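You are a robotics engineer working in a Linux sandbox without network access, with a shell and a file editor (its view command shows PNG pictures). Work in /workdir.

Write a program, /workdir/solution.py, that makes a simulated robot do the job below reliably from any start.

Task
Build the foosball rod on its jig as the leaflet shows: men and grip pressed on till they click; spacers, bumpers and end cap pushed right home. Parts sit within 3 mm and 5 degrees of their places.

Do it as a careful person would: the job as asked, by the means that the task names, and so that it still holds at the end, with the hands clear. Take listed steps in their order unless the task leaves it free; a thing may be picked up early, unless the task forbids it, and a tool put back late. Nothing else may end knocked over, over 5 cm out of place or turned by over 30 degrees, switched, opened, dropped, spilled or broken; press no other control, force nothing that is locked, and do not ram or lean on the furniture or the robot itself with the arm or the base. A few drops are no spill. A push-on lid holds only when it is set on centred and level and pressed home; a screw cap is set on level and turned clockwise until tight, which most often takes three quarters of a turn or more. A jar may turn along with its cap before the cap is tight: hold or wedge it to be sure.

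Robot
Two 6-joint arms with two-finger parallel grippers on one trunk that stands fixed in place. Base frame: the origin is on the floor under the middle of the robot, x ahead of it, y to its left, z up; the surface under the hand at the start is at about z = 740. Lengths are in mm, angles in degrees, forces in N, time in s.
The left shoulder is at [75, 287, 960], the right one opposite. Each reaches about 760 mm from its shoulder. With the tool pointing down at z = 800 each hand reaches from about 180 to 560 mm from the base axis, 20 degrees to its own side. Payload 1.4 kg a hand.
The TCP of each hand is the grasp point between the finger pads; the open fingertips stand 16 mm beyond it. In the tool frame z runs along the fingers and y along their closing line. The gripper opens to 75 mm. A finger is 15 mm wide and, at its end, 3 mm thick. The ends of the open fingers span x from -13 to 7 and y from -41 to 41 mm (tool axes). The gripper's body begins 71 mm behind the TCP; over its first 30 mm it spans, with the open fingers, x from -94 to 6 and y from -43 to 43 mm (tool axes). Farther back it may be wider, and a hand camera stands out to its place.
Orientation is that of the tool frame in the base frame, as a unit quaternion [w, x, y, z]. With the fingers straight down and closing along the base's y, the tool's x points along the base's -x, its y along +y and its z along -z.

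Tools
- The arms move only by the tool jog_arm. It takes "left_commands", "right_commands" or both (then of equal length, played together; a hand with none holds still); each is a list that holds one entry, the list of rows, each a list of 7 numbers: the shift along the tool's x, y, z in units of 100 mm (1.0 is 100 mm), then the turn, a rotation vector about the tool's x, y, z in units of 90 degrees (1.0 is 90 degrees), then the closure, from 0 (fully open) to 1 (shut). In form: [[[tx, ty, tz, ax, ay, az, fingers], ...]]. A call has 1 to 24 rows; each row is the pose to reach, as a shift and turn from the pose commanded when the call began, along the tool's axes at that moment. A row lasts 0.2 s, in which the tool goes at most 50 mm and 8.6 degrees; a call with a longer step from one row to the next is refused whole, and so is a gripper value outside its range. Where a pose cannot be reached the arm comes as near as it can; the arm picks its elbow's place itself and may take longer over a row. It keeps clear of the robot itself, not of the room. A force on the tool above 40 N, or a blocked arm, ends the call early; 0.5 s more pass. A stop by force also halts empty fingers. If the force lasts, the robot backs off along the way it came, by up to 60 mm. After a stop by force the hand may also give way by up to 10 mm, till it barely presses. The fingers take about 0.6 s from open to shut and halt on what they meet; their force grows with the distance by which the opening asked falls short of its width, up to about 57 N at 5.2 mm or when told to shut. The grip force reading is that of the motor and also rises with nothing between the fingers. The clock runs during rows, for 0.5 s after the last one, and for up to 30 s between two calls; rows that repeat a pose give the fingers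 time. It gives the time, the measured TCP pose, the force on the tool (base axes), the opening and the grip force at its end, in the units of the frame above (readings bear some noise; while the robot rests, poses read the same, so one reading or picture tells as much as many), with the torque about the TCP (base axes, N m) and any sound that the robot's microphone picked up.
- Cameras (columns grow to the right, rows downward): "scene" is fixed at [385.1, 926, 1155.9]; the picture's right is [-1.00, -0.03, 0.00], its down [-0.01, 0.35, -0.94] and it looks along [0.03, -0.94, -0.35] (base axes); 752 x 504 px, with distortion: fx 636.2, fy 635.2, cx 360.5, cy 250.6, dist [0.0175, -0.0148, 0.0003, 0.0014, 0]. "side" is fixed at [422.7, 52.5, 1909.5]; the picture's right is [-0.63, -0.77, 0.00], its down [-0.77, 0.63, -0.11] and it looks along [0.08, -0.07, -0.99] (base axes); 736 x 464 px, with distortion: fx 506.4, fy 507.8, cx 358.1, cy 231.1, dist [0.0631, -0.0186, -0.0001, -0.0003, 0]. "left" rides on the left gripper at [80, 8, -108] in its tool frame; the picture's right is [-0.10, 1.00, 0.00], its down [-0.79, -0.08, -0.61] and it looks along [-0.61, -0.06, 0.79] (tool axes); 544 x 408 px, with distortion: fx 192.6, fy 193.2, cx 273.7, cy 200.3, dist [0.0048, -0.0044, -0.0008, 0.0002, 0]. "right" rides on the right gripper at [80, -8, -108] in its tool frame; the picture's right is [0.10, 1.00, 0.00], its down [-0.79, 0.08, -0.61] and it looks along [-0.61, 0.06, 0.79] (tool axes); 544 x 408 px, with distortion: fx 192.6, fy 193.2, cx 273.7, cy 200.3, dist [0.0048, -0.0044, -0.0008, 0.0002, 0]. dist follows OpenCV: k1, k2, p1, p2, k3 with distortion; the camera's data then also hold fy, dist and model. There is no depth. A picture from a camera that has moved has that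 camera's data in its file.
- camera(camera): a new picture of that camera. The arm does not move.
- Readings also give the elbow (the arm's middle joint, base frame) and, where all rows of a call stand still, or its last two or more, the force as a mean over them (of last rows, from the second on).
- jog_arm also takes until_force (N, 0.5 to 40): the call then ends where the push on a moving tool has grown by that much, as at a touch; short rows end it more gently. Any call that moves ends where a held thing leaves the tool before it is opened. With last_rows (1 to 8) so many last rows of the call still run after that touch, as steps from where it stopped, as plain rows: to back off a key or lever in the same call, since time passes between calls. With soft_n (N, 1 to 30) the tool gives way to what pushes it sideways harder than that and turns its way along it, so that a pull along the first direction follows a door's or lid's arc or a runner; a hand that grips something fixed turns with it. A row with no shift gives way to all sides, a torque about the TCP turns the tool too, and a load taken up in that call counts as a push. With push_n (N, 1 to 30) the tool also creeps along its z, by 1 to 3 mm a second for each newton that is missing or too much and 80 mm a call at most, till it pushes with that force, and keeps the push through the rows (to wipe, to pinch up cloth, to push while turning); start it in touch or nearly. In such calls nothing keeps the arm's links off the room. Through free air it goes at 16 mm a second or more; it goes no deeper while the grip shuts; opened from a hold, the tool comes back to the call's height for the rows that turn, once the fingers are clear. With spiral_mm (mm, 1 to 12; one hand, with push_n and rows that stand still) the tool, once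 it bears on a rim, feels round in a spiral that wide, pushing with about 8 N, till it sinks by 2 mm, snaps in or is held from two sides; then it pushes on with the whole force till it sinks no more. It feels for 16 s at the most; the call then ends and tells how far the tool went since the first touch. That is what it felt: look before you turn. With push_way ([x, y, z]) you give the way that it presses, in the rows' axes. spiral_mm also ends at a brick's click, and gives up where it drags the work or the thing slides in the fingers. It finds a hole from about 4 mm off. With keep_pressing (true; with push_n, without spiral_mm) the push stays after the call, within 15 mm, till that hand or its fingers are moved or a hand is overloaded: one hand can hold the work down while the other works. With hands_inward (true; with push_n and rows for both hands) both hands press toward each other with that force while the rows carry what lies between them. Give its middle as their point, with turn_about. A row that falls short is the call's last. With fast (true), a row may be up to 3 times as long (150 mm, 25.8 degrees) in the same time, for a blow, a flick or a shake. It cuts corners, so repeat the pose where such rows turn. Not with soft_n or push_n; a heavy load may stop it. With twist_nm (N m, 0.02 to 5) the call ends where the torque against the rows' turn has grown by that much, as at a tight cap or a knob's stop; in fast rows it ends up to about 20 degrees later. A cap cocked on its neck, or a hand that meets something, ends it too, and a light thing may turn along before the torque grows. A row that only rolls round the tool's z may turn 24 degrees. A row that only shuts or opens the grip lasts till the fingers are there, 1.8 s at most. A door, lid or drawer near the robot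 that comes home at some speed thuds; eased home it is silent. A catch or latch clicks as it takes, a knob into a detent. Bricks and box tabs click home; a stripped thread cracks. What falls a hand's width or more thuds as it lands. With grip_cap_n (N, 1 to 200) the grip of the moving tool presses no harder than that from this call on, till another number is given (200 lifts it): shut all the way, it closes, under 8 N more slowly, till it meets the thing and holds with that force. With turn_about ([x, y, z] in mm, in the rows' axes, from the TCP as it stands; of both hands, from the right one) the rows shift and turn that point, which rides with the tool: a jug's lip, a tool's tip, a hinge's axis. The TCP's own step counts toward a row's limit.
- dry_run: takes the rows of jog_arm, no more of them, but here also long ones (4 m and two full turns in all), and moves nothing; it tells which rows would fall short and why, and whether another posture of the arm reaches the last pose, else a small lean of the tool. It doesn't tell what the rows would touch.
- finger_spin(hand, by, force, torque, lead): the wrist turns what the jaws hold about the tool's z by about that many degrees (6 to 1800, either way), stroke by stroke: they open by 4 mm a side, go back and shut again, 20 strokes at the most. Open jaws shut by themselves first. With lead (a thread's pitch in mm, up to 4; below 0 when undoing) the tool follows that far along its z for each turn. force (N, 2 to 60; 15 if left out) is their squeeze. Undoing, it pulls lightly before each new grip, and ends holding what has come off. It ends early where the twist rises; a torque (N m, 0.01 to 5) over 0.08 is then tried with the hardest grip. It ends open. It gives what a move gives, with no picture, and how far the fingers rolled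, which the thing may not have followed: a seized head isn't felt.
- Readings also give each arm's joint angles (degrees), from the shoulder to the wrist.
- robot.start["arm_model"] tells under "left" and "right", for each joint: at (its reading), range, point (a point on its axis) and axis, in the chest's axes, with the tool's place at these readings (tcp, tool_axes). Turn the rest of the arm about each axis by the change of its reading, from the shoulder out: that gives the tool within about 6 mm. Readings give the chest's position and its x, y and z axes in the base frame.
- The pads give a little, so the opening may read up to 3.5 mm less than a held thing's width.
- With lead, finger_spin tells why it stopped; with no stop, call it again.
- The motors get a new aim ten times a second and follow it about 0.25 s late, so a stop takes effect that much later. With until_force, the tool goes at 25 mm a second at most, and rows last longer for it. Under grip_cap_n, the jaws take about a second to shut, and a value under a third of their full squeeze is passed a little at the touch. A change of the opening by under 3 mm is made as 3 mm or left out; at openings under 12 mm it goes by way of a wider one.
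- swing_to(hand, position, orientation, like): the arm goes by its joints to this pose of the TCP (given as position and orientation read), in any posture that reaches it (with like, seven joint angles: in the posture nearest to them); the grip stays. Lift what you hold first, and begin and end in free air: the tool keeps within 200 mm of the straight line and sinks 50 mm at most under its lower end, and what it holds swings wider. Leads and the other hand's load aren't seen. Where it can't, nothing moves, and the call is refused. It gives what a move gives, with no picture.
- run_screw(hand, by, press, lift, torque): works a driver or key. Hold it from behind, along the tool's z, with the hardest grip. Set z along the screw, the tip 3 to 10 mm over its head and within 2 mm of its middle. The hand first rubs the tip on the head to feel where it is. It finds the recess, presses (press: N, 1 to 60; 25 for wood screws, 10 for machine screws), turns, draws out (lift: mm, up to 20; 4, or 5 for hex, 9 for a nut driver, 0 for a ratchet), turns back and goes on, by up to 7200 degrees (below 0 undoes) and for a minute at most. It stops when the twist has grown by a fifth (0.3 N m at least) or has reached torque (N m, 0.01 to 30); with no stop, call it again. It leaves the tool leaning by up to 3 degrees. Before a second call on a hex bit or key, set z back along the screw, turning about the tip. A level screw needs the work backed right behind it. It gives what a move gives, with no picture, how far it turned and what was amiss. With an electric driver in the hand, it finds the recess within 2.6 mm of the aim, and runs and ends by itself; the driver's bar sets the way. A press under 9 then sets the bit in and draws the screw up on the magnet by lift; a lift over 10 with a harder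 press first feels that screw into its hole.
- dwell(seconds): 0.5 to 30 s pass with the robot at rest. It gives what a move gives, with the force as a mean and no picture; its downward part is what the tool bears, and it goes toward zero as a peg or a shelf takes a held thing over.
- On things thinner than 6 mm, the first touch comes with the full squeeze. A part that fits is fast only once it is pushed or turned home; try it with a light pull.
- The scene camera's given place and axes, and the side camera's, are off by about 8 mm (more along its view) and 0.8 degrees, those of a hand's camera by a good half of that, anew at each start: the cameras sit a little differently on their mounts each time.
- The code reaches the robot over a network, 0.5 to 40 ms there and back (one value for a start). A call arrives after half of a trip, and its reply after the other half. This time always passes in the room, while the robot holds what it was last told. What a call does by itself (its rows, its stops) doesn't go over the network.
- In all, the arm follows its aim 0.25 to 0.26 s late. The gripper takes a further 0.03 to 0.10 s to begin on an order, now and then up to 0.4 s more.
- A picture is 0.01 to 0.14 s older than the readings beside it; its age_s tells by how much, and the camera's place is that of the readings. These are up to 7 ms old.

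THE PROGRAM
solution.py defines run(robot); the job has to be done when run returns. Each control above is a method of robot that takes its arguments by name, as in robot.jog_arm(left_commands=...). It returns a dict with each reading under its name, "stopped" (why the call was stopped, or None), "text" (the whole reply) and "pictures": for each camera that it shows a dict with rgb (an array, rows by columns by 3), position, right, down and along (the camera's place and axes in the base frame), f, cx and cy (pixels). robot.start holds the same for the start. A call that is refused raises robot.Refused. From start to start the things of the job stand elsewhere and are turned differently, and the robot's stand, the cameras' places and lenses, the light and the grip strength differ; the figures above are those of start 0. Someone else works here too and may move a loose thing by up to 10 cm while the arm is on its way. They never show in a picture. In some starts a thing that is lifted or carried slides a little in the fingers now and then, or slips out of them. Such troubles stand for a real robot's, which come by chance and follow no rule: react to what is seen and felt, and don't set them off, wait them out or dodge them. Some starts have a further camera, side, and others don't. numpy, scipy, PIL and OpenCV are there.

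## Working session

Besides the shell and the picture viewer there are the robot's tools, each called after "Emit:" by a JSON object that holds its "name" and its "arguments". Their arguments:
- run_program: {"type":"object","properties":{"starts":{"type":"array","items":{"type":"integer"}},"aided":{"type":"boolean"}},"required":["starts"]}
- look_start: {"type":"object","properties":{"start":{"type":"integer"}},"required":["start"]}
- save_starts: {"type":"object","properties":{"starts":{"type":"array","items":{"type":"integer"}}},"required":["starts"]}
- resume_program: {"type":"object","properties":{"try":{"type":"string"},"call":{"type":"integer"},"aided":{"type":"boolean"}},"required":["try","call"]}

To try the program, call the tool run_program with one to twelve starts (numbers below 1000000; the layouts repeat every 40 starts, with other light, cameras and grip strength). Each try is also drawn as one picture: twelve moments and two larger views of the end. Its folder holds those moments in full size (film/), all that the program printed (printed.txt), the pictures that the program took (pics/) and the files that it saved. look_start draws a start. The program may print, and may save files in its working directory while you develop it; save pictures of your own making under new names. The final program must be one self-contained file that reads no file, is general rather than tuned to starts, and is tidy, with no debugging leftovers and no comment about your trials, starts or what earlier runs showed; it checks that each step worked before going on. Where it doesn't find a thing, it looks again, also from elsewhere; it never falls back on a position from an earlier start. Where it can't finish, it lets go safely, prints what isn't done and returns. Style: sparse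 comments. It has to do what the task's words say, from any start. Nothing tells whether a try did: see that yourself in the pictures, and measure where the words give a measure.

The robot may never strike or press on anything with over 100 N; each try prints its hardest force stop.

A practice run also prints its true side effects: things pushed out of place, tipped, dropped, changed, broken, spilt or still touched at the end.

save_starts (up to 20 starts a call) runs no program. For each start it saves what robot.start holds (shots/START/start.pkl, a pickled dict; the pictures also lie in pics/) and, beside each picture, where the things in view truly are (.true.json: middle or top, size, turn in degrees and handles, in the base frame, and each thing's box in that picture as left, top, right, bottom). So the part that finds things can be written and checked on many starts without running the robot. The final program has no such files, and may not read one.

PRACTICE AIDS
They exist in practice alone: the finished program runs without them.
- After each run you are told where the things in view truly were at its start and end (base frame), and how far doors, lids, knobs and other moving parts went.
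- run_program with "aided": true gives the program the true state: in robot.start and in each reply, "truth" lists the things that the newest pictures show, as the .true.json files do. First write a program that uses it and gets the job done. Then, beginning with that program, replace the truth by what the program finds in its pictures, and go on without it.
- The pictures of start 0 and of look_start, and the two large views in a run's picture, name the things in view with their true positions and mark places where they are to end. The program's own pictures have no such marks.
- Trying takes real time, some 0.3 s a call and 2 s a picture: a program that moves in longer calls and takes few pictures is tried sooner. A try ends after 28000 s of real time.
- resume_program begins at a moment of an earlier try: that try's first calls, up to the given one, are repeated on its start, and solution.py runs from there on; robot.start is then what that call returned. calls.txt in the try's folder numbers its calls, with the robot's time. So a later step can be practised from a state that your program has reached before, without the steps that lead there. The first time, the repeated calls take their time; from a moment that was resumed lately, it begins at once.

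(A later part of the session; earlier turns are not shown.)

```bash
cd /workdir; cat src/f_find.py; cat dev/z_dev.py; cat dev/pic.py
```

```text
# ---------------------------------------------------------------- finding things

WOOD_COLOUR = np.array([1, 0.81, 0.6], np.float32)


class Thing:
    def __init__(self, kind, M):
        self.kind, self.shape, self.pose = kind, SHAPES[kind], M
        self.fitted, self.score = False, 0.0

    @property
    def body(self):
        return self.shape, self.pose

    @property
    def middle(self):
        return carry(self.pose, MIDDLES.get(self.kind, ORIGIN))

    @property
    def flat(self):
        """Whether a shell lies on the table, the right way up."""
        return self.middle[2] < 9.5 and self.pose[2, 2] > cos(4)

    def threaded(self, s):
        """Whether a tube is on that side of the fitted rod."""
        x, y, z = place(self.pose)
        return np.hypot(x, z - AXIS) < 5 and 250 < s * y < ROD_END + self.shape.half


def find_jig(view):
    """Poses of the jig in the base frame that suit the view, best first."""
    bodies = [(JIG, np.eye(4)), (ROD, ROD_REST)]
    trials = grid(np.arange(-60, 61, 6), np.arange(-72, 73, 8), (-16, 0, 16), (-2.4, -0.8, 0.8, 2.4))
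    found = []
    for x, y in grid((480, 600, 720), (-130, 20, 170)):
        edges = Edges(view, [(s, pose([x, y, 740]) @ M) for s, M in bodies], most=300)
        if len(edges.uv) > 100:
            poses = pose(trials[:, :3] + [x, y, 740], rz(trials[:, 3]))
            score = view.lined_up(view.project(carry(poses, edges.points - [x, y, 740])), edges.across).mean(1)
            found.append((score.max(), poses[score.argmax()]))
    fits = [(Fit([view], [(s, J @ M) for s, M in bodies], place(J), spread((10, 10, 8), (0.8, 0.8, 1)), most=500), J)
            for _, J in sorted(found, key=lambda f: -f[0])[:4]]
    return [fit.move @ J for fit, J in sorted(fits, key=lambda f: -f[0].score)]


def colours(view):
    """How red, white and black each pixel is, from 0 to 1, against the colour of the wood."""
    if not hasattr(view, "masks"):
        uv = view.project(grid(np.arange(-210, 70, 8), np.arange(-560, 561, 8), [0]))
        u, v = uv[view.inside(uv)].astype(int).T
        rgb = cv2.GaussianBlur(view.rgb.astype(np.float32), (0, 0), 0.6)
        wood = rgb[v, u][view.free[v, u] > 0]
        wood = np.median(wood if len(wood) > 20 else rgb.reshape(-1, 3), 0)
        r, g, b = np.moveaxis(rgb / wood * WOOD_COLOUR, 2, 0)
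        # Differences between the channels aren't changed by sheen.
        tan, red, light = (r - b) / 0.4, (r - 1.8 * g + 0.8 * b) / (r - 0.5 * g + 0.1), (r + g + b) / WOOD_COLOUR.sum()
        woody = ((tan > 0.5) & (red < 0.15)).astype(np.float32)
        tan, light = (c * (cv2.blur(woody, (61, 61)) + 0.02) / (cv2.blur(c * woody, (61, 61)) + 0.02) for c in (tan, light))
        view.masks = {RED: np.clip((red - 0.08) / 0.14, 0, 1) * np.clip((r - g - 0.08) / 0.08, 0, 1),
                      WHITE: np.clip((0.6 - tan / np.maximum(light, 1)) / 0.25, 0, 1) * np.clip((light - 0.8) / 0.2, 0, 1),
                      BLACK: np.clip((0.46 - tan) / 0.24, 0, 1) * np.clip((0.95 - light) / 0.2, 0, 1)}
    return view.masks


def evidence(view, material, others):
    """For each pixel, 1 where it has that colour, -1 where it hasn't and 0 where that tells nothing."""
    mask = colours(view)[material]
    table = np.zeros(mask.shape, np.uint8)
    rim = np.r_[grid(np.linspace(TABLE_EDGE, 150, 30), (-595, 595), [0]), grid((TABLE_EDGE, 150), np.linspace(-595, 595, 60), [0])]
    cv2.fillConvexPoly(table, cv2.convexHull(view.project(rim).astype(np.int32)), 1)
    alike = [(shape, M) for shape, M in others if material in shape.material or shape is ROD
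             or (material == WHITE and shape is SHAPES["striped"])]
    telling = view.free * table * (1 - cv2.dilate(view.outline(alike), np.ones((2, 2))))
    if material == WHITE:
        size = int(30 * view.f[0] / view.eye[2])
        glare = cv2.blur(mask * telling, (2 * size,) * 2) / (cv2.blur(telling, (2 * size,) * 2) + 0.1) > 0.33
        telling = telling * (1 - cv2.dilate(glare.astype(np.uint8), np.ones((size, size))))
    return (2 * mask - 1) * telling


def best_views(views, points, count=2):
    """The views that show most of the points, and largest."""
    def worth(view):
        uv = view.project(points)
        return (view.inside(uv) * view.sample(view.free, uv)).mean() ** 2 / norm(view.eye - points.mean(0))
    return sorted(views, key=worth, reverse=True)[:count]


def plan_form(yaw):
    """A shell's outline about its middle, on a 2.5 mm grid."""
    form = np.zeros((57, 57), np.uint8)
    for part in SHAPES["plain"].parts:
        corners = carry(rz(yaw), part - MIDDLES["plain"])[:, :2] / 2.5 + 28
        cv2.fillConvexPoly(form, cv2.convexHull(np.round(corners * 8).astype(np.int32)), 1, shift=3)
    return form.astype(np.float32)


FORMS = [plan_form(yaw) for yaw in range(0, 360, 6)]


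def shell_matches(views, others, z):
    """Where a shell's outline at height z covers red that the bodies don't account for: match, middle and yaw, best first."""
    xs, ys = np.arange(-300, 170, 2.5), np.arange(-680, 680, 2.5)
    points = np.stack([*np.meshgrid(xs, ys), np.full((len(ys), len(xs)), z)], -1)
    total, weight = 0, 1e-4
    for view in views:
        sign = evidence(view, RED, others)
        sign = np.maximum(sign, np.minimum(2 * colours(view)[WHITE] - 1, cv2.dilate(sign, np.ones((9, 9)))) * (sign != 0))
        uv, far = view.project(points), norm(points - view.eye, axis=-1)
        value = view.sample(sign, uv) * view.inside(uv) * (view.eye[2] / far) ** 4 * (300 / far) ** 2
        total, weight = total + np.maximum(value, 0), weight + np.abs(value)
    red = (total / weight).astype(np.float32)
    scores = np.array([cv2.filter2D(red, -1, (1.6 * f - 0.6 * cv2.dilate(f, np.ones((7, 7)))) / f.sum(), borderType=0) for f in FORMS])
    matches = []
    while scores.max() > 0.3 and len(matches) < 12:
        k, j, i = np.unravel_index(scores.argmax(), scores.shape)
        matches.append((scores.max(), points[j, i], 6 * k))
        rows = slice(max(j - 60, 0), j + 60)
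        taken = np.zeros_like(red)
        taken[j, i] = 1
        taken = cv2.filter2D(taken[rows], -1, FORMS[k][::-1, ::-1].copy(), borderType=0)
        for form, score in zip(FORMS, scores):
            score[rows] -= 2 * cv2.filter2D(taken, -1, form / form.sum(), borderType=0)
    return matches


def match_shell(kinds, rolls, point, yaw, slack, views, others):
    """The shell, of those kinds and rolled by one of those angles, that best fits the views near a match."""
    best, options = best_views(views, point + box(-40, 40, -40, 40, 0, 1), 3 if len(rolls) > 1 else 2), []
    for kind, roll, end in itertools.product(sorted(set(kinds)), rolls, (0, 180)):
        thing = Thing(kind, pose(point, rz(yaw + end) @ rx(roll)) @ pose(-MIDDLES[kind]))
        fit = Fit(best, [thing.body], point, spread(*slack, rz(yaw)), others, most=200)
        thing.pose = fit.move @ thing.pose
        sunk = max(-2.5 - carry(thing.pose, thing.shape.hull)[:, 2].min(), 0)
        thing.score = fit.score * min(fit.count / 120, 1) - 0.06 * (roll != 0) - 0.03 * sunk
        options.append(thing)
    print("   shell", point, yaw, *(f"{t.score:.2f}" for t in options))  #D
    return max(options, key=lambda t: t.score)


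def find_shells(kinds, views, others):
    """Shells of the wanted kinds: first those that lie flat on the table, then any at other heights and slants."""
    kinds, found = [kind for kind in kinds if kind in MIDDLES], []

    def bodies():
        return [*others, *(t.body for t in found)]

    for _, point, yaw in shell_matches(views, others, 7) if kinds else []:
        thing = kinds and match_shell(kinds, [0], point, yaw, ((4, 4, 1), (1, 1, 4)), views, bodies())
        if thing and thing.score > 0.53:
            found.append(thing)
            kinds.remove(thing.kind)
    while kinds:
        matches = sorted((m for z in (7, 19, 34, 52) for m in shell_matches(views, bodies(), z)[:2]), key=lambda m: -m[0])
        options = [match_shell(kinds, (0, 180, 90, -90), point, yaw, ((5, 4, 5), (12, 9, 5)), views, bodies())
                   for _, point, yaw in matches[:3]]
        thing = max(options, key=lambda t: t.score, default=None)
        if thing is None or thing.score < 0.33:
            break
        found.append(thing)
        kinds.remove(thing.kind)
    return found


def laid_flat(kind, M):
    """The pose in which a shell that is let go at M, with its lower end on the table, comes to lie."""
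    end = np.array([FOOT if M[2, 0] > 0 else HEAD, 0, MIDDLES[kind][2]])
    return pose([*carry(M, end)[:2], 7], rz(angle(*M[:2, 0]))) @ pose(-end)


def along(centre, axis):
    """The pose of a tube with that middle and axis, its y level."""
    y = unit(np.cross(EZ + [1e-6, 0, 0], axis))
    return pose(centre, np.stack([np.cross(y, axis), y, axis], -1))


def ribbing(view, poses):
    """Square mm of a bumper, at each pose, on which the picture's lines run round its axis as its ribs and bore do."""
    rings = (12.8, -4.5, 0), (12.8, 0, 0), (12.8, 4.5, 0), (8.5, -10, -1), (8.5, 10, 1)
    points = np.vstack([circle(r, z, 16) for r, z, _ in rings])
    normals = np.vstack([circle(1 - abs(face), face, 16) for _, _, face in rings])
    uv, ahead = (view.project(carry(poses @ rz(a), points)) for a in (0, 2))
    facing = (unit(carry(inv(poses), view.eye)[:, None] - points) * normals).sum(-1)
    return 18 * (np.clip(facing * 1.3 - 0.3, 0, 1) * view.lined_up(uv, unit(ahead - uv)[..., ::-1] * [1, -1])).sum(1)


def match_tube(shape, views, signs, others, centre, scatter):
    """The pose near centre at which the tube's outline covers most of its colour and least else, and that area in square mm."""
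    rng, size, samples = np.random.default_rng(0), np.hypot(shape.radius, shape.half), []
    for view, sign in zip(views, signs):
        far = norm(view.eye - centre)
        across = unit(np.cross(view.eye - centre, [EX, np.cross(view.eye - centre, EX)]))
        disc = rng.permutation(grid(*[np.linspace(-1, 1, 34)] * 2))
        points = centre + disc[norm(disc, axis=1) < 1] @ across * (size + 2 * scatter)
        uv, rays = view.project(points), unit(points - view.eye)
        value = view.sample(sign, uv) * view.inside(uv) * (cast(others, view.eye, rays)[0] > far - 4)
        samples.append((view.eye, rays[value != 0].astype(np.float32), value[value != 0] * ((size + 2 * scatter) * 2 / 33) ** 2))

    def score(trials):
        c, a = trials[:, :3].astype(np.float32), unit(trials[:, 3:]).astype(np.float32)
        lowest = c[:, 2] - shape.half * np.abs(a[:, 2]) - shape.radius * np.hypot(a[:, 0], a[:, 1])
        total = -10 * np.minimum(lowest, 0) ** 2
        for eye, rays, value in samples:
            w = eye.astype(np.float32) - c
            s, slope = (w * a).sum(1, keepdims=True), a @ rays.T + 1e-7
            A, B, C = 1.00001 - slope ** 2, w @ rays.T - s * slope, (w * w).sum(1, keepdims=True) - s * s
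            t0, t1 = (-shape.half - s) / slope, (shape.half - s) / slope
            nearest, first, last = (np.sqrt(np.abs((A * t + 2 * B) * t + C))
                                    for t in (np.clip(-B / A, np.minimum(t0, t1), np.maximum(t0, t1)), t0, t1))
            cover = np.clip(np.minimum(shape.radius - nearest, np.maximum(first, last) - shape.bore + 9 * (not shape.bore)) * 0.7 + 0.5, 0, 1)
            total = total + cover @ value / len(samples)
        if shape is SHAPES["bumper"]:
            total = total + sum(ribbing(view, along(c, a)) for view in views) / len(views)
        return total

    axes = unit(rng.standard_normal((400, 3)) * ([1, 1, 0.2] if shape.half > 20 else 1))
    trials = np.c_[centre + rng.standard_normal((400, 3)) * scatter * 0.6, axes]
    for k in range(7):
        best = trials[np.argsort(-score(trials))[:max(8, 30 - 5 * k)]]
        noise = rng.standard_normal((160, 6)) * np.r_[[scatter * 0.5] * 3, [3 / size] * 3] * 0.68 ** k
        trials = np.r_[best, best[rng.integers(len(best), size=160)] + noise]
        trials[:, 3:] = unit(trials[:, 3:])
    return along(best[0, :3], best[0, 3:]), float(score(best[:1])[0])


def at_rest(kind, M):
    """The pose of a loose tube, set level or upright where it nearly is, and down on what bears it."""
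    shape, (x, y, z), axis = SHAPES[kind], place(M), M[:3, 2]
    axis = unit(axis * ([1, 1, 0] if abs(axis[2]) < 0.12 else EZ if abs(axis[2]) > 0.985 else 1))
    floor = 3.3 * (-198 < x < -110 and 350 < abs(y) < 440)
    levels = np.array([floor + shape.half * abs(axis[2]) + shape.radius * norm(axis[:2]), CRADLES[kind][2], z + 4])
    k = np.abs(levels - z).argmin()
    a = np.cross(M[:3, 2], axis)
    return pose([x, y, levels[k] if k < 2 else z], turn(np.degrees(a)) @ M[:3, :3])


def mouth_first(shape, M, views, others):
    """The pose of a cap or grip, turned so that its z leaves the end that shows a dark bore."""
    vote = -0.03 * np.sign(M[1, 3]) * M[1, 2]
    for end in (1, -1):
        total, weight = 0, 0.1
        for view in views:
            bore, rim = (carry(M, circle(r, end * shape.half, 12)) for r in (4.5, shape.radius / 2 + 4))
            facing, far = end * unit(view.eye - bore.mean(0)) @ M[:3, 2], norm(bore - view.eye, axis=1)
            if (facing > 0.2 and view.inside(view.project(rim)).all()
                    and (cast([*others, *view.hand], view.eye, unit(bore - view.eye))[0] > far).all()):
                dark, light = (np.percentile(view.sample(view.light, view.project(points)), 30) + 3 for points in (bore, rim))
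                w = (facing * 300 / far[0]) ** 2
                total, weight = total + w * np.clip(0.87 - dark / light, -0.15, 0.3), weight + w
        vote += end * total / weight
        print(f"      end {end * M[:3, 2].round(1)} {total / weight:.2f} {weight:.1f}")  #D
    return M if vote > 0 else M @ rx(180)


def explain(kinds, centre, views, others):
    """For each kind, how well such a tube near centre accounts for the views, and that tube."""
    best, options = best_views(views, centre + box(-20, 20, -20, 20, -10, 10), 3), {}
    signs = [evidence(view, SHAPES[kinds[0]].material[0], others) for view in best]
    for kind in set(kinds):
        shape = SHAPES[kind]
        M, area = match_tube(shape, best, signs, others, centre, 18 if kind == "grip" else 6)
        if not shape.bore:
            M = mouth_first(shape, M, views, others)
        fit = Fit(best, [(shape, M)], place(M), spread(1.5, 5), others, most=300, seek=False)
        options[kind] = area * (0.7 + fit.score / 2), Thing(kind, at_rest(kind, fit.move @ M))
        print(f"   tube {centre} {kind} {place(fit.move @ M).round()} {(fit.move @ M)[:3, 2].round(2)} area {area:.0f} fit {fit.score:.2f} {fit.count}")  #D
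    return options


def most_coloured(points, views, material, size, others):
    """The point round which the views show most of a colour that the bodies don't account for, or None."""
    votes, weight = 0, 2e-4
    for view in views:
        uv, far = view.project(points), norm(points - view.eye, axis=1)
        w = view.inside(uv) * view.sample(view.free, uv) * (view.eye[2] / far) ** 2 * (200 / far) ** 2
        blurred = cv2.GaussianBlur(np.maximum(evidence(view, material, others), 0), (0, 0), size * view.f[0] / view.eye[2])
        votes, weight = votes + w * view.sample(blurred, uv), weight + w + 0.01
    return points[(votes / weight).argmax()] if (votes / weight).max() > 0.08 else None


def find_threaded(kind, s, views, others):
    """A tube of that kind on that side of the fitted rod, where its colour shows beside the steel; or None."""
    shape = SHAPES[kind]
    ys = np.arange(HOMES[kind] - shape.half - 3, ROD_END + 2 * shape.half)
    points, total, weight = place(on_rod(s, ys, 0)), 0, 0.1
    for view in views:
        sign, sight = evidence(view, shape.material[0], others), points - view.eye
        for side in (1, -1):
            uv = view.project(points + side * unit(np.cross(sight, EY)) * (shape.radius / 2 + 4.5))
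            value = view.sample(sign, uv) * view.inside(uv) * (150 / norm(sight, axis=1)) ** 2
            total, weight = total + value, weight + np.abs(value)
    profile = ndimage.gaussian_filter1d(ndimage.uniform_filter1d(total / weight, int(2 * shape.half), mode="constant"), 2)
    M = on_rod(s, ys[profile.argmax()], 0)
    fit = Fit(best_views(views, carry(M, shape.hull)), [(shape, M)], place(M), spread((0.3, 2, 0.3), 0.5), others, most=300)
    print(f"   threaded {kind} {s} {ys[profile.argmax()]} {profile.max():.2f} fit {fit.score:.2f} {fit.x[1]:.1f}")  #D
    return Thing(kind, fit.move @ M) if fit.score + profile.max() / 4 > 0.2 else None


def find_pins(views, M):
    """The shift along and the roll about its axis that put the pins of the rod at M on dark spots, and how well."""
    slides = np.arange(-40, 40.1, 0.5)
    slide, roll = grid(slides, np.arange(-90, 90, 3)).T
    poses, pins = M @ pose(np.outer(slide, EY)) @ ry(roll), grid([0], NESTS, (-8.7, 8.7))
    points, total, weight = carry(poses, pins), 0, 0.5
    for view in views:
        sight, uv = view.eye - points, view.project(points)
        facing = (unit(sight) * poses[:, None, :3, 2]).sum(-1) * pins[:, 2] > -2
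        w = facing * view.inside(uv, 10) * view.sample(view.free, uv) * np.minimum(170 / norm(sight, axis=-1), 1) ** 3
        beside = np.minimum(*(view.sample(view.bright, view.project(points + d * M[:3, 1])) for d in (-6, 6)))
        total, weight = total + (w * np.tanh((beside - view.sample(view.bright, uv)) / 0.4)).sum(1), weight + w.sum(1)
    score = ndimage.gaussian_filter((total / weight).reshape(len(slides), -1), 1.5, mode=("nearest", "wrap")).ravel()
    return slide[score.argmax()], roll[score.argmax()], score.max()


def find_tubes(kinds, views, others):
    """Rings, cap and grip of the wanted kinds, wherever their colour isn't accounted for by the other bodies."""
    def likeliest(blob):
        return max(blob.values(), key=lambda option: option[0])[1]

    found = []
    for group, size in ((["grip"], 16), (["spacer"], 5.5), (["bumper", "cap"], 5.5)):
        wanted, blobs, bodies = [kind for kind in kinds if kind in group], [], [*others, *(t.body for t in found)]
        points = grid(np.arange(-240, 140, 4), np.arange(-580, 581, 4), (12, 26, 44))
        for _ in range(len(wanted) + 2):
            known = bodies + [likeliest(blob).body for blob in blobs]
            centre = most_coloured(points, views, TUBES[group[0]][2], size, known) if len(blobs) < len(wanted) else None
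            if centre is None:
                break
            blob = explain(wanted, centre, views, known)
            if max(worth for worth, _ in blob.values()) > 22 * size:
                blobs.append(blob)
            points = points[norm((points - centre)[:, :2], axis=1) > 12]
        for k in [*range(len(blobs))] * 2:
            centre, rest = place(likeliest(blobs[k]).pose), [likeliest(blob) for blob in blobs if blob is not blobs[k]]
            if any(norm(place(t.pose) - centre) < 45 for t in rest):
                blobs[k] = explain(wanted, centre, views, bodies + [t.body for t in rest])
        if blobs:
            worth = np.array([[blob[kind][0] for kind in wanted] for blob in blobs])
            found += [blobs[i][wanted[j]][1] for i, j in zip(*linear_sum_assignment(-worth))]
    return found


# ---- dev only: recorder and checkpoints
import pickle as _pk, time as _time, os as _os, traceback as _tb
np.set_printoptions(precision=2, suppress=True, linewidth=200)
_print = print
_LOG = None
def print(*a, **k):
    global _LOG
    if _LOG is None: _LOG = open('log.txt', 'w')
    _print(*a, **k, file=_LOG, flush=True)
    if a and str(a[0]).startswith(('Trouble', 'Stopped', 'Not done', '== end', 'Traceback')): _print(*[str(x)[-300:] for x in a])
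class Recorder:
    def __init__(self, robot):
        self._r, self.start, self.n, self.t = robot, robot.start, 0, 0
        self.Refused = robot.Refused
        self.f = open('log.pkl', 'wb'); _pk.dump(('start', {}, dict(robot.start)), self.f)
    def __getattr__(self, name):
        if name.startswith('_'): raise AttributeError(name)
        def call(**kw):
            self.n += 1
            r = getattr(self._r, name)(**kw)
            _pk.dump((name, kw, dict(r)), self.f); self.f.flush()
            self.t = r.get('time', self.t)
            for line in r['text'].split('\n'):
                if 'heard' in line: print('    HEARD', self.n, line[:120])
            if name == 'camera': print(f'    [pic {self.n}]', end='')
            return r
        return call
REC = None
class _P(_pk.Pickler):
    def persistent_id(self, o):
        if isinstance(o, Recorder): return 'robot'
        if isinstance(o, Shape): return ([k for k in SHAPES if SHAPES[k] is o] + ['rod'])[0]
        if isinstance(o, type) and o.__name__ in ('Job', 'Arm', 'Thing', 'View'): return 'C' + o.__name__
class _U(_pk.Unpickler):
    def persistent_load(self, k):
        return REC if k == 'robot' else globals()[k[1:]] if k[0] == 'C' else SHAPES[k]
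def checkpoint(job, _=None):
    if REC is None: return
    print(f'== checkpoint {REC.n} t={REC.t} cpu={_time.process_time():.0f}')
    with open(f'cp{REC.n}.pkl', 'wb') as f: _P(f).dump(job)
def restore(path):
    job = _U(open(path, 'rb')).load()
    for a in job.arms:
        if not hasattr(a, 'span'): a.span = 0
    if not hasattr(job, 'checked'): job.checked = False
    return job
_run = run
def run(robot):
    global REC
    REC = Recorder(robot)
    try:
        (globals().get('experiment') or _run)(REC)
    except Exception:
        print(_tb.format_exc()[-1500:])
    print(f'== end {REC.n} t={REC.t} cpu={_time.process_time():.0f}')
def true_of(arm, word, near=None):
    if 'truth' not in REC.start and not AIDED: return ''
    r = REC.camera(camera=arm.name)
    things = r.get('truth') or []
    if isinstance(things, dict): things = things.get('things', [])
    J = JIG_AT if JIG_AT is not None else place(inv(arm.base))
    return [(np.array(t['centre']) - J, t['tilt']) for t in things if word in t['name'] and (near is None or norm(np.array(t['centre']) - J - near) < 90)]
AIDED, JIG_AT = False, None
# usage: pic.py scale x0,y0,x1,y1 run:pic[,pic..] ...
exec(open('/workdir/dev/env2.py').read())
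s=float(sys.argv[1]); x0,y0,x1,y1=map(int,sys.argv[2].split(',')); ims=[]
for a in sys.argv[3:]:
    name,ks=a.split(':'); log=load_run(name)
    first=open(f'/workdir/runs/{name}/log.txt').readline()
    off=int(first.split()[2]) if first.startswith('== checkpoint') else 0
    for k in map(int,ks.split(',')):
        while log[k-off][0]!='camera': k+=1
        _,kw,r=log[k-off]; im=r['pictures'][kw['camera']]['rgb'][y0:y1,x0:x1,::-1].astype(float)
        im=cv2.resize((255*(im/255)**0.7).astype(np.uint8),None,fx=s,fy=s,interpolation=cv2.INTER_CUBIC)
        cv2.putText(im,f'{name[9:]}:{k}',(3,14),0,0.5,(0,255,255),1); ims.append(im)
mont(ims,max(1,min(len(ims),int(1620//ims[0].shape[1]))),'/workdir/v/a.png')
```

```bash
cd /workdir; grep -n -i "grip" runs/026_start37/log.txt | grep -v gripped | head -40; python3 dev/pic.py 2 100,100,450,408 026_start37:653,853 026_start1:611
```

```text
30:   tube [-128. -408.   44.] grip [-121. -395.   32.] [-0.  1.  0.] area 2295 fit 0.69 262
75:   tube [-120. -412.   26.] grip [-122. -394.   33.] [ 0.02 -1.   -0.04] area 3154 fit 0.59 330
756:grip at [-122. -394.   31.] [ 0.02 -1.   -0.  ] right grasp 206 cost 2.5
969:Trouble with the right grip: the grip doesn't go on the rod.
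991:grip at [-121. -393.   31.] [ 0. -1. -0.] right grasp 194 cost 2.5
1216:Trouble with the right grip: the grip doesn't go on the rod.
1221:Trouble with the right grip: the hand was stopped on its way.
1244:   threaded grip -1 381.5 -0.02 fit 0.07 0.6
1247:   tube [   0. -404.   26.] grip [  21. -399.   16.] [-0.02  1.    0.  ] area 937 fit 0.55 93
1256:   tube [  12. -404.   12.] grip [  23. -402.   15.] [-0.05  1.    0.04] area 1102 fit 0.29 244
1258:Trouble with the right grip: the grip lies where it can't be taken.
1281:   threaded grip -1 381.5 -0.02 fit 0.06 0.6
1284:   tube [  -4. -404.   26.] grip [  19. -398.   18.] [-0.04  1.    0.02] area 871 fit 0.52 110
1293:   tube [  12. -408.   12.] grip [  23. -402.   16.] [-0.05  1.    0.05] area 1157 fit 0.29 238
1295:Trouble with the right grip: the grip lies where it can't be taken.
1318:   threaded grip -1 381.5 -0.02 fit 0.06 0.9
1321:   tube [   0. -404.   26.] grip [  16. -394.   21.] [-0.05  1.    0.04] area 868 fit 0.50 93
1330:   tube [  12. -404.   12.] grip [  23. -402.   15.] [-0.02  1.    0.01] area 1135 fit 0.28 249
1332:Trouble with the right grip: the grip lies where it can't be taken.
1355:   threaded grip -1 381.5 -0.02 fit 0.06 -0.3
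1358:   tube [   0. -404.   26.] grip [  20. -399.   17.] [-0.03  1.    0.01] area 864 fit 0.54 98
1367:   tube [  12. -408.   12.] grip [  20. -401.   19.] [ 0.02  1.   -0.04] area 1138 fit 0.24 244
1369:Trouble with the right grip: the grip lies where it can't be taken.
1371:Not done: the right grip, the last check
```

View /workdir/v/a.png

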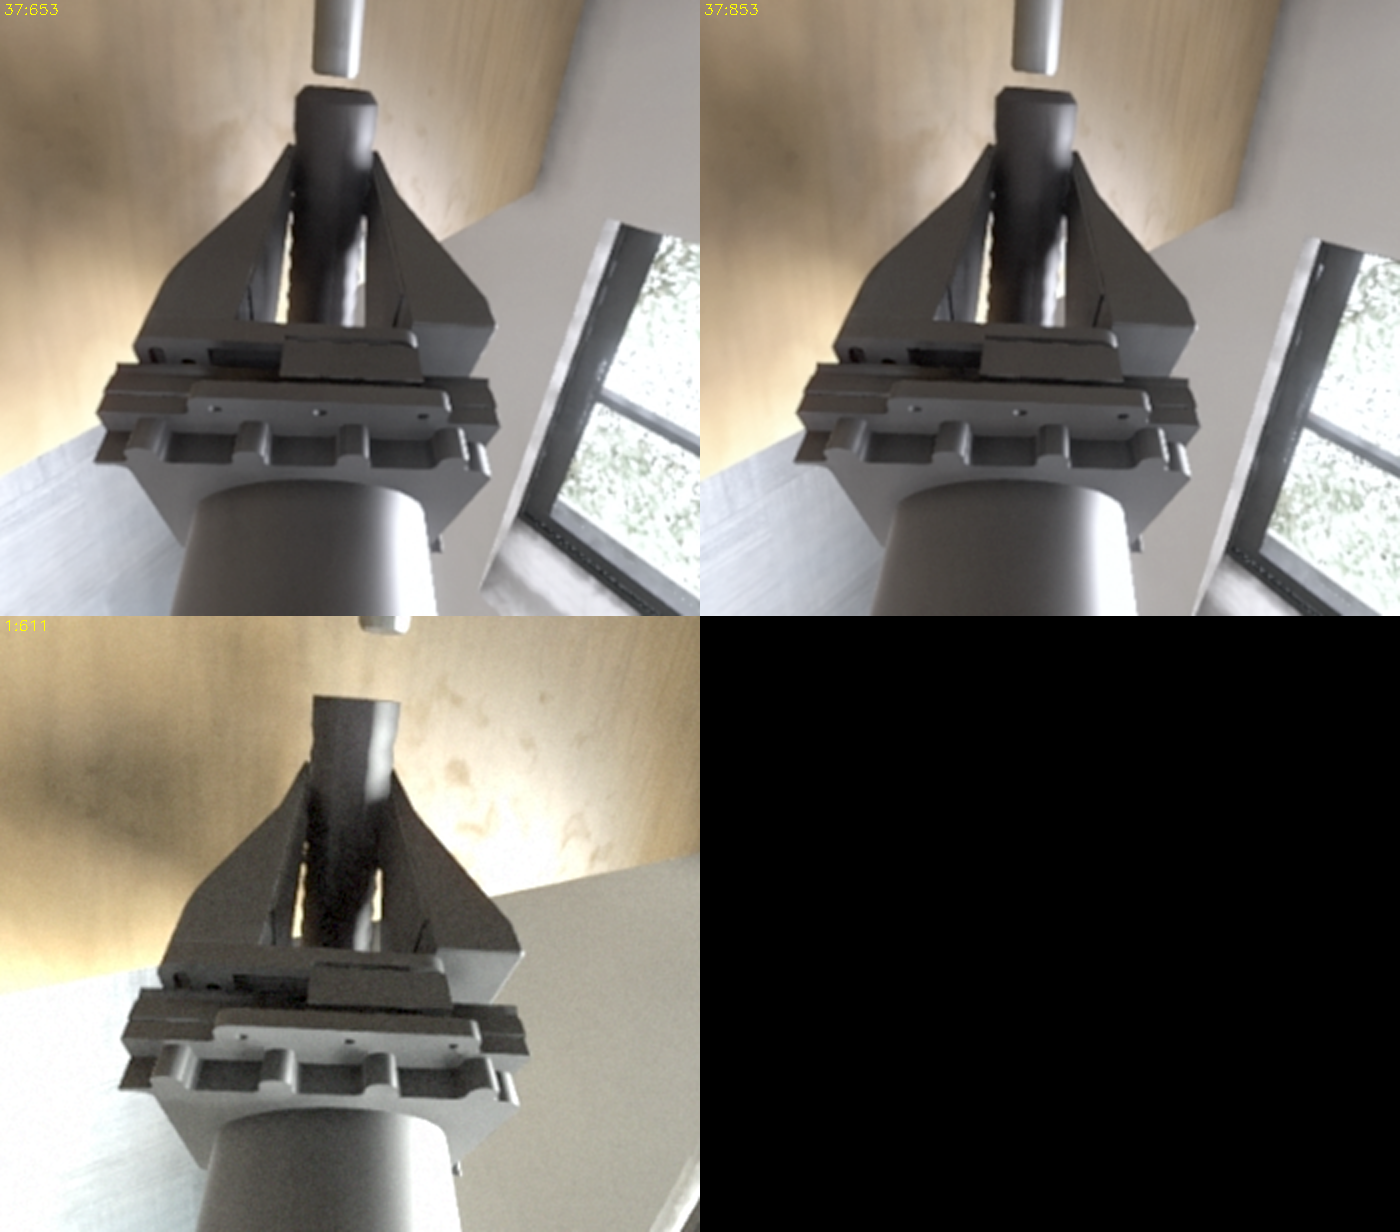

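```bash
cd /workdir; sed -n 20,32p runs/026_start37/log.txt | cut -c1-200; sed -n 66,78p runs/026_start37/log.txt| cut -c1-200; sed -n 756,800p runs/026_start37/log.txt | cut -c1-200; sed -n 965,995p runs/026_start37/log.txt | cut -c1-200; sed -n 1210,1225p runs/026_start37/log.txt | cut -c1-200
```

```text
   shell [-165.  -95.    7.] 354 0.44 0.18 0.65 0.22
   shell [-147.5  227.5    7. ] 240 0.70 0.21 0.42 0.20
   shell [-157.5 -157.5    7. ] 6 0.49 0.21 0.65 0.19
   shell [-160.   -37.5    7. ] 0 0.49 0.17 0.67 0.20
   shell [-187.5   40.     7. ] 168 0.68 0.19 0.36 0.17
   shell [-152.5  115.     7. ] 0 0.67 0.19 0.42 0.21
   shell [-12.5 385.    7. ] 30 0.64 0.27 0.39 0.25
   shell [ -15.  -357.5    7. ] 150 0.57 0.31
      end [ 0.1 -1.  -0.1] 0.00 0.1
      end [-0.1  1.   0.1] 0.19 0.6
   tube [-128. -408.   44.] grip [-121. -395.   32.] [-0.  1.  0.] area 2295 fit 0.69 262
   tube [-180. -388.   26.] spacer [-177. -387.   18.] [-0.16 -0.99  0.03] area 312 fit 0.58 271
   tube [-188.  364.   44.] spacer [-185.  365.   30.] [-0.02 -1.   -0.  ] area 219 fit 0.60 289
    [pic 18]    look right 0.52 515 [ 0.5  0.1  0.3  0.1  0.4 -0.1] sd [0.28 0.37 0.57]
    travel [ 0.9 -0.2  1.   0.1 -0.2  0.1]
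    [pic 20]    look left 0.54 726 [ 0.1 -0.5  0.1 -0.2  0.7 -0.1] sd [0.35 0.3  0.51]
    travel [ 0.5 -0.1 -0.8  0.1  0.  -0.3]
    [pic 22]    look left 0.60 900 [-0.5  0.8  0.5  0.2 -0.1  0.1] sd [0.2  0.23 0.39]
    travel [-0.2  0.9  1.   0.   0.3 -0.1]
    [pic 24]    look left 0.61 609 [0.5 0.2 0.8 0.2 0.  0.2] sd [0.28 0.3  0.41]
      end [ 0.   1.  -0.1] -0.10 0.3
      end [-0.  -1.   0.1] 0.00 0.1
   tube [-120. -412.   26.] grip [-122. -394.   33.] [ 0.02 -1.   -0.04] area 3154 fit 0.59 330
   tube [-176. -388.   26.] spacer [-177. -388.   18.] [ 0.17  0.99 -0.01] area 357 fit 0.57 309
   tube [-184.  364.   26.] spacer [-185.  365.   30.] [ 0.    1.   -0.01] area 339 fit 0.63 332
      end [ 0.  1. -0.] 0.03 0.2
grip at [-122. -394.   31.] [ 0.02 -1.   -0.  ] right grasp 206 cost 2.5
    travel [-0.3  1.  -1.3  0.2  0.3 -0.1]
    [pic 633]    travel [-0.4 -1.  -0.7 -0.2 -0.1  0.3]
    [pic 636]    look right 0.49 315 [-0.2 -0.7  0.1 -0.1 -0.  -0.1] sd [0.22 0.3  0.56]
    refind 0.66 114 [0.5 0.  0.8 4.9 0.1 1.3]
    [pic 638]    look right 0.46 330 [-0.  -0.9  0.7 -0.1  0.1 -0.1] sd [0.14 0.19 0.46]
    refind 0.62 128 [ 0.6 -1.2  0.   1.2 -0.  -1.8]
    settle 0 [[-0.2, 0.9, 1.2]]
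    settle 1 [[-1.2, -0.7, 0.5]]
    gripped 34.2 0 [-2.3  0.5 -2.9 -0.4  0.7 -0.6]
    [pic 645]    in hand 3 0.65 79 [-2.5 -0.2 -0.9  0.   2.4 -0.1] 0.48 0.48 0.60 0.65 0.65
    look right 0.43 457 [-0.1 -0.2 -0.9 -0.  -0.3 -0.1] sd [0.17 0.22 0.44]
    travel [-2.   0.4 -3.6  0.1  0.9 -0. ]
    [pic 648]    in hand 0 0.50 82 [-0.3  0.1 -0.1  0.   0.9 -0.2] 0.50 0.50 0.51 0.57 0.56
    look right 0.51 97 [ 0.5 -1.6  0.  -0.1  0.  -0. ] sd [0.84 0.21 0.81]
TAP [0.5 0. ] [0. 0.]
    settle 3 [[0.2, -0.5, 0.4]]
    [pic 653]    in hand 0 0.52 81 [-0.3  0.1 -0.1  0.1  0.7 -0.2] 0.52 0.53 0.53
    look right 0.45 104 [ 0.5  1.   0.3 -0.1 -0.   0.1] sd [0.82 0.36 0.82]
    before [ 0.5 -0.8  0.1] [ 0.01  1.   -0.  ]
    TRUE [  -0.25 -526.8    47.96] 
    enter 2.5 3.1 [-2.4  -1.09 -0.  ] 31.9 
    bore [2.4 1.6 3.6] [ 0.   2.8 60.6]
    enter 5.5 1.1 [ 1.38 -7.2   0.59] 31.9 
    enter 9.0 1.8 [-0.43 -9.8  -1.22] 31.9 
    [pic 658]    in hand 0 0.48 80 [-0.3  0.   0.3  0.   0.6 -0.1] 0.48 0.50 0.50 0.57 0.57
    look right 0.44 103 [-0.3  0.6 -0.3 -0.1  0.   0.1] sd [0.82 0.24 0.82]
TAP [0.5 0. ] [0.  1.4]
    settle 1 [[-0.4, 0.2, -0.2]]
    [pic 661]    in hand 0 0.49 79 [-0.3  0.1  0.2  0.   0.5 -0.1] 0.49 0.50 0.51
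    look right 0.42 106 [ 0.7  0.   0.6 -0.1 -0.   0. ] sd [0.82 0.65 0.81]
    before [0.8 0.3 0.3] [ 0.01  1.   -0.  ]
    TRUE [  -0.91 -525.73   47.07] 
    enter 2.5 2.2 [-1.61 -2.19 -1.1 ] 31.9 
    bore [0.4 1.7 3.2] [-1.4  2.9 60.2]
    enter 5.5 1.6 [ 0.68 -6.   -0.51] 31.9 
    enter 9.0 2.5 [-1.02 -7.8  -0.61] 31.9 
    [pic 666]    in hand 0 0.47 79 [-0.3  0.1  0.   0.   0.6 -0.1] 0.47 0.48 0.49 0.57 0.58
    look right 0.46 101 [-0.3  0.4 -0.3 -0.   0.   0. ] sd [0.81 0.24 0.83]
TAP [ 1.  -0.5] [-0.7  2.2]
    settle 2 [[0.0, -0.5, -0.3]]
    [pic 670]    in hand 0 0.50 79 [-0.3  0.1  0.1  0.   0.6 -0.1] 0.50 0.52 0.52
    look right 0.48 127 [ 0.8  0.8 -0.2 -0.1  0.  -0. ] sd [0.25 0.26 0.28]
    before [0.2 0.2 0.8] [0. 1. 0.]
    TRUE [  -3.07 -525.79   47.28] 
    enter 2.5 -0.0 [ 1.19 -3.8  -1.71] 31.9 
    bore [ 0.4 -3.1  1.8] [-3.  -2.6 58.8]
    enter 5.5 0.2 [-0.82 -6.19 -1.81] 31.9 
    enter 9.0 0.2 [ -0.53 -10.    -0.82] 31.9 
Trouble with the right grip: the grip doesn't go on the rod.
== checkpoint 806 t=1136.7 cpu=65
    stage at [-121.  -395.    30.6] [ 68. -68.  70.] 0.22419612980526674
    travel [ 0.3  0.5 -1.7  0.1  0.2 -0.1]
    [pic 814]    in hand 0 0.66 80 [-0.2  0.  -0.4  0.   1.  -0.1] 0.66 0.66 0.66 0.66 0.67
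    look right 0.34 806 [ 0.1  0.9  0.6 -0.1  0.   0. ] sd [0.25 0.23 0.3 ]
    settle 0 [[-0.4, -1.1, 0.8]]
    [pic 820]    look right 0.47 399 [ 0.5  0.1  0.5 -0.1  0.1 -0. ] sd [0.28 0.28 0.3 ]
    refind 0.59 118 [-0.2  1.2  1.6  5.9 -0.3 -0.1]
    travel [-1.7 -1.2 -0.9  0.  -0.1 -0.1]
    [pic 822]    look left 0.54 900 [-0.2  0.2 -0.5  0.1 -0.1 -0.1] sd [0.43 0.43 0.34]
    travel [ 1.   0.9  0.7  0.1 -0.1  0.2]
    [pic 824]    look left 0.55 900 [-0.5 -0.4 -0.1 -0.   0.  -0.1] sd [0.47 0.36 0.44]
    travel [ 0.5  0.9  1.9  0.2 -0.1  0.1]
    [pic 826]    look left 0.56 900 [-0.  -0.3 -0.5 -0.   0.  -0.1] sd [0.49 0.39 0.61]
    travel [-0.2 -0.2 -2.3 -0.2 -0.1  0.1]
    [pic 828]    look right 0.52 900 [-0.6  1.1 -0.1 -0.  -0.1  0.1] sd [0.4  0.41 0.31]
    travel [ 1.5 -2.1  2.2  0.  -0.6 -0.3]
    [pic 830]    look right 0.50 900 [-0.2 -0.1  0.2  0.1  0.   0. ] sd [0.44 0.38 0.5 ]
    travel [ 0.2 -0.8 -2.1 -0.1  0.1  0.1]
    [pic 832]    look right 0.48 900 [-0.  -0.3  0.4  0.1 -0.1  0. ] sd [0.46 0.39 0.63]
missing []
grip at [-121. -393.   31.] [ 0. -1. -0.] right grasp 194 cost 2.5
    travel [-0.3  1.8  0.9  0.3 -0.1  0.2]
    [pic 834]    travel [-0.4  0.3  0.2 -0.3 -0.1  0. ]
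    [pic 837]    look right 0.47 323 [ 0.   0.6  0.2 -0.1 -0.  -0. ] sd [0.22 0.3  0.55]
    refind 0.65 109 [-0.4  0.8  0.8  5.   0.5  2.8]
    before [-2.1  1.3 -7.7] [0.02 0.99 0.1 ]
    TRUE [  -1.8  -524.39   37.5 ] 
    enter 2.5 1.2 [-2.01 -1.89 -0.8 ] 31.9 
    bore [-6.7 -1.6  2.1] [-5.1 -9.4 59.1]
    enter 5.5 0.7 [ 0.08 -5.6  -2.11] 31.9 
    enter 9.0 1.8 [-0.62 -7.9  -1.71] 31.9 
Trouble with the right grip: the grip doesn't go on the rod.
== checkpoint 1027 t=1446.0 cpu=76
    stage at [-121.  -395.    30.6] [ 69. -69.  70.] 0.2191495503632569
    HEARD 1033 heard: thud
  STOP stopped in row 17 (right hand): the held thing left the tool; the commanded pose is now the measured one
Trouble with the right grip: the hand was stopped on its way.
== checkpoint 1033 t=1459.8 cpu=76
    travel [-2.2 -1.8 -0.3 -0.2  0.   0. ]
    [pic 1041]    look left 0.58 900 [ 0.9 -0.5 -0.1  0.   0.2 -0. ] sd [0.16 0.16 0.18]
    travel [-0.4 -0.5 -1.2 -0.2  0.4  0.1]
```

```bash
cd /workdir; cat dev/env2.py; sed -n 150,297p src/b_vision.py
```

```text
import glob as _g
for _f in sorted(_g.glob('/workdir/src/[a-y]_*.py')):
    exec(compile(open(_f).read(),_f,'exec'))
import pickle,json,glob,time,sys,os
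sys.path.insert(0,'/workdir')
from mont import mont
np.set_printoptions(precision=2,suppress=True,linewidth=170)
def overlay(view,bodies,others=(),s=2,crop=None,most=4000,spacing=1.5,gain=1):
    im=cv2.resize(np.ascontiguousarray(np.clip(view.rgb[...,::-1]*float(gain),0,255).astype(np.uint8)),None,fx=s,fy=s,interpolation=cv2.INTER_CUBIC)
    if bodies:
        e=Edges(view,bodies,others,spacing=spacing,most=most)
        for (u,v),sd in zip(e.uv,e.sides):
            x,y=int(round((u+.5)*s-.5)),int(round((v+.5)*s-.5))
            im[y:y+1+(s>2.5),x:x+1+(s>2.5)]=(255,255,0) if sd.max()<=1 else (0,255,0)
    if crop: im=im[int(crop[1]*s):int(crop[3]*s),int(crop[0]*s):int(crop[2]*s)]
    return im
def truth(start):
    out={}
    for f in glob.glob(f'/workdir/shots/{start%40}/pics/*.true.json'):
        for t in json.load(open(f))['things']: out[(t['name'],tuple(t['centre']))]=t
    return list(out.values())
def jig_truth(start):
    rod=[t for t in truth(start) if 'spare' in t['name']][0]['centre']
    return np.array([rod[0]-84,rod[1],740])
def shot(n): return pickle.load(open(f'/workdir/shots/{n}/start.pkl','rb'))
def load_log(run):
    out=[]
    with open(glob.glob(f'/workdir/runs/{run}*/log.pkl')[0],'rb') as f:
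        while True:
            try: out.append(pickle.load(f))
            except EOFError: return out
class Replay:
    """Feeds recorded replies; motion calls skip to the last motion before the next picture."""
    class Refused(Exception): pass
    def __init__(self,log,at=0): self.log,self.n,self.start=log,at,log[0][2]
    def camera(self,camera):
        self.n+=1
        while self.log[self.n][0]!='camera': self.n+=1
        return self.log[self.n][2]
    def jog_arm(self,**k):
        if self.log[self.n+1][0]!='camera': self.n+=1
        m=self.n
        while self.log[m][0]=='camera': m-=1
        return self.log[m][2]
def checkpoint(*a): pass
def tube_errors(things,n):
    out=[]
    for t in things:
        if t.kind in ('spacer','bumper','cap'):
            u=min((u for u in truth(n) if t.kind in u['name']),key=lambda u:norm(u['centre']-jig_truth(n)-place(t.pose)))
            out.append(f"{t.kind[0]}{(place(t.pose)+jig_truth(n)-u['centre']).round()} {np.degrees(np.arccos(abs(t.pose[2,2]))):.0f}/{min(u['tilt'],180-u['tilt'])}")
    return ' '.join(out)
import pickle as _pk
class _U(_pk.Unpickler):
    def persistent_load(self, k): return None if k == 'robot' else globals()[k[1:]] if k[0] == 'C' else SHAPES[k]
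    def find_class(self,m,n): return globals()[n] if n in ('Job','Arm','Thing','View','Relief') else super().find_class(m,n)
def restore(run,n): return _U(open(glob.glob(f'/workdir/runs/{run}*/cp{n}.pkl')[0],'rb')).load()
def load_run(name):
    out=[]
    with open(f'/workdir/runs/{name}/log.pkl','rb') as f:
        while True:
            try: out.append(pickle.load(f))
            except EOFError: return out
def restore_run(name,n): return _U(open(f'/workdir/runs/{name}/cp{n}.pkl','rb')).load()
def view_at(log,job,k):
    """posed view of call k, using the arm model in job"""
    name,kw,r=log[k]; arm=[a for a in job.arms if a.name==kw['camera']][0]
    v=View(r['pictures'][arm.name]); q=joints(v.pose@inv(arm.told_mount),arm.s)[0]
    m=k
    while log[m][0]=='camera' : m-=1
    arm.pose_view(v,q,log[m][2][arm.name+'_gripper_width']); return v
def views018(n):
    name=f'018_start{n}'; log=load_run(name)
    job=restore_run(name,13); far=[view_at(log,job,k) for k in (3,5,7,9,11,13)]
    near=[view_at(log,restore_run(name,k),k) for k in (15,17,19,21,23,25)]
    return job,far,near
S018=(2,4,8,19,21,27,29,36)
                if ((points - self.eye) @ self.pose[:3, 2]).min() > 1:
                    cv2.fillConvexPoly(mask, cv2.convexHull(np.round(self.project(points) * 8).astype(np.int32)), 1, shift=3)
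        return mask


class Edges:
    """The visible edge points of some bodies, with the material on either side of each."""

    def __init__(self, view, bodies, others=(), spacing=2.5, most=900):
        eye, found = view.eye, []
        for shape, M in bodies:
            to_eye = carry(inv(M), eye) - shape.points
            a, b = (shape.n1 * to_eye).sum(1) > 0, (shape.n2 * to_eye).sum(1) > 0
            i = np.flatnonzero(np.where(shape.smooth, a != b, a | b))
            p = carry(M, shape.points[i])
            uv = view.project(p)
            along = view.project(p + 0.2 * shape.tangents[i] @ M[:3, :3].T) - uv
            size = norm(along, axis=1) * 5 * shape.lengths[i]
            keep = view.inside(uv) & ((p - eye) @ view.pose[:3, 2] > 15)
            found.append(np.c_[p, uv, unit(along), shape.lot[i] / (size + 1e-9), shape.mark[i]][keep])
        found = np.vstack(found)
        found = found[found[:, 7] < 1 / spacing]
        found = found[np.argsort(found[:, 7])[:most * 4]]
        everything = [*bodies, *others, *view.hand]
        depth = norm(found[:, :3] - eye, axis=1)
        found = found[cast(everything, eye, unit(found[:, :3] - eye))[0] > depth - 0.35][:int(most * 1.5)]
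        uv, across, mark = found[:, 3:5], found[:, [6, 5]] * [1, -1], found[:, 8].astype(int)
        sides, keep = np.zeros((len(found), 2), int), np.zeros(len(found), bool)
        if len(found):
            (t0, m0, n0), (t1, m1, n1) = (cast(everything, eye, view.rays(uv + s * across)) for s in (-0.8, 0.8))
            jump = np.abs(np.minimum(t0, 1e4) - np.minimum(t1, 1e4)) > 0.06 * norm(found[:, :3] - eye, axis=1)
            # Marks run anticlockwise round their normal, which tells the side they lie on.
            sides = np.c_[m0, np.where(mark >= 0, mark, m1)]
            keep = (m0 != m1) | ((n0 * n1).sum(1) < 0.85) | jump | (mark >= 0)
            keep &= ~np.isin(sides, (BLACK, FINGER)).all(1)
        keep &= np.cumsum(keep) <= most
        self.view, self.points, self.uv, self.across, self.sides = view, found[keep, :3], uv[keep], across[keep], sides[keep]

    def slopes(self, centre):
        """Pixels that each point moves across its edge per unit of twist about centre."""
        view = self.view
        p = carry(inv(view.pose), self.points)
        n = self.across * view.f
        g = np.c_[n, -(n * p[:, :2]).sum(1) / p[:, 2]] / p[:, 2:] @ view.pose[:3, :3].T
        return np.c_[g, np.radians(np.cross(self.points - centre, g))]

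    def swells(self):
        """Pixels that each point moves when the thing of each contrast looks a pixel fatter than it is."""
        side = np.stack([np.isin(self.sides, materials).astype(int) @ [1, -1] for materials in CONTRASTS], 1)
        return side * (np.cumsum(side != 0, 1) == 1)

    def strengths(self, offsets):
        """How much like its edge the picture is at each of the half-pixel offsets across it."""
        view = self.view
        t = np.r_[offsets[0] - 0.5, offsets, offsets[-1] + 0.5]
        pixels = self.uv[:, None] + t[:, None] * self.across[:, None]
        along = self.across[:, None, ::-1] * [1, -1]

        def rise(channel, rows):
            v = sum(view.sample(channel, pixels[rows] + k * along[rows]) for k in (-1, 0, 1)) / 3
            return v[:, 2:] - v[:, :-2]

        out = np.zeros((len(pixels), len(offsets)), np.float32)
        sides = self.swells()
        for side, channel, scale in zip(sides.T, (view.bright, view.blue, view.red, view.warm), (0.07, -0.1, -0.05, 0.06)):
            rows = side != 0
            if rows.any():
                out[rows] = np.maximum(rise(channel, rows) * side[rows, None] / scale, 0)
        rows = ~sides.any(1)
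        if rows.any():
            out[rows] = np.abs(rise(view.bright, rows)) / 0.035
        return out * view.inside(pixels[:, 1:-1], 0)


def peaks(edges, reach=4):
    """Offsets and weights of the edge-like peaks across each point, of no weight where there is none."""
    t = np.arange(-reach - 0.5, reach + 1, 0.5)
    s = np.vstack([e.strengths(t) for e in edges])
    a, b, c = s[:, :-2], s[:, 1:-1], s[:, 2:]
    top = (b > a) & (b >= c) & (b > 0.2)
    return t[1:-1] + 0.25 * (a - c) / np.minimum(a - 2 * b + c, -1e-6) * top, top * b ** 2 / (1 + b ** 1.5)


def search(edges, J, cov, rng):
    """The twist within the prior that lays most edge points on edges, by narrowing random trials."""
    some = rng.permutation(len(J))[:400]
    root = np.linalg.cholesky(cov + 1e-8 * np.eye(6))
    J = (J[some] @ root).astype(np.float32)
    wide = np.percentile(norm(J, axis=1), 80)
    if wide < 0.7:
        return np.zeros(6)
    reach = min(np.ceil(3 * wide) + 2, 70)
    t = np.arange(-reach, reach + 0.5, 0.5)
    s = np.vstack([e.strengths(t) for e in edges])[some] ** 2
    s = s / (1 + s)
    s = s - ndimage.uniform_filter1d(s, 31, axis=1, mode="nearest") * 0.7
    rows = np.arange(len(s)) * len(t)
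    trials, scale = rng.standard_normal((4000, 6)) * 1.2, 1.0
    for _ in range(9):
        scale *= 0.6
        blur = max(1.0, wide * scale * 0.6)
        smooth = ndimage.gaussian_filter1d(s, blur, axis=1, mode="constant").ravel() * blur ** 0.5
        at = np.clip((trials.astype(np.float32) @ J.T - t[0]) * 2 + 0.5, 0, len(t) - 1).astype(np.int32)
        best = trials[np.argsort(0.4 * (trials ** 2).sum(1) - smooth[at + rows].sum(1))[:40]]
        if wide * scale < 0.3:
            break
        a, b, c = best[rng.integers(40, size=(3, 1200))]
        trials = np.r_[best, a + (b - c) * 0.5 + rng.standard_normal((1200, 6)) * scale * 0.3]
    return root @ best[0]


class Fit:
    """Moves bodies as one, within a prior on their twist about centre, till their edges match the views."""

    def __init__(self, views, bodies, centre, cov, others=(), riders=(), most=900, seek=True):
        rng = np.random.default_rng(0)
        prior = np.linalg.inv(cov + 1e-8 * np.eye(6))
        x, swell, info, left = np.zeros(6), np.zeros(4), prior, cov
        for stage in range(0 if seek else 2, 4):
            M = twist(x, centre)
            edges = [Edges(view, [(s, M @ P) for s, P in bodies], [*others, *((s, M @ P) for s, P in riders)], most=most)
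                     for view in views]
            J = np.vstack([e.slopes(centre + x[:3]) for e in edges])
            self.count, self.score = len(J), 0.0
            if self.count < 12:
                break
            if stage < 2:
                x = x + search(edges, J, left, rng)
                left = np.linalg.inv(prior + J.T @ J / len(J) / 2.5 ** 2)
                continue
            offsets, weights = peaks(edges)
            J, d = np.c_[J, np.vstack([e.swells() for e in edges])], np.r_[np.zeros(6), swell]
            for sigma in (1.5, 1.2, 0.9, 0.7) if stage == 2 else (0.8, 0.6, 0.6):
                w = weights * np.exp(-0.5 * ((offsets - (J @ d)[:, None]) / sigma) ** 2)
                aim, w = (w * offsets).sum(1) / (w.sum(1) + 1e-9), w.sum(1) / (w.sum(1) + 0.35)
                # Neighbouring points err together, so many of them count for few.
                k = w / (0.8 ** 2 + 0.002 * len(w))
                info = block_diag(prior, np.diag(SWELL ** -2)) + J.T @ (J * k[:, None])
                d = np.linalg.solve(info, J.T @ (k * aim) - np.r_[prior @ x, np.zeros(4)])
            x, swell, self.score = x + d[:6], d[6:], w.mean()
        self.x, self.move, self.cov = x, twist(x, centre), np.linalg.inv(info)[:6, :6]
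        self.swell = swell  #D
        self.surprise = float(np.sqrt(x @ prior @ x))


def best_fit(views, bodies, centre, cov, others=(), most=500):
    """The better of a fit close to where the bodies are thought to be and one after a search."""
    return max((Fit(views, bodies, centre, cov * share, others, most=most) for share in (0.25, 1)), key=lambda fit: fit.score)
```

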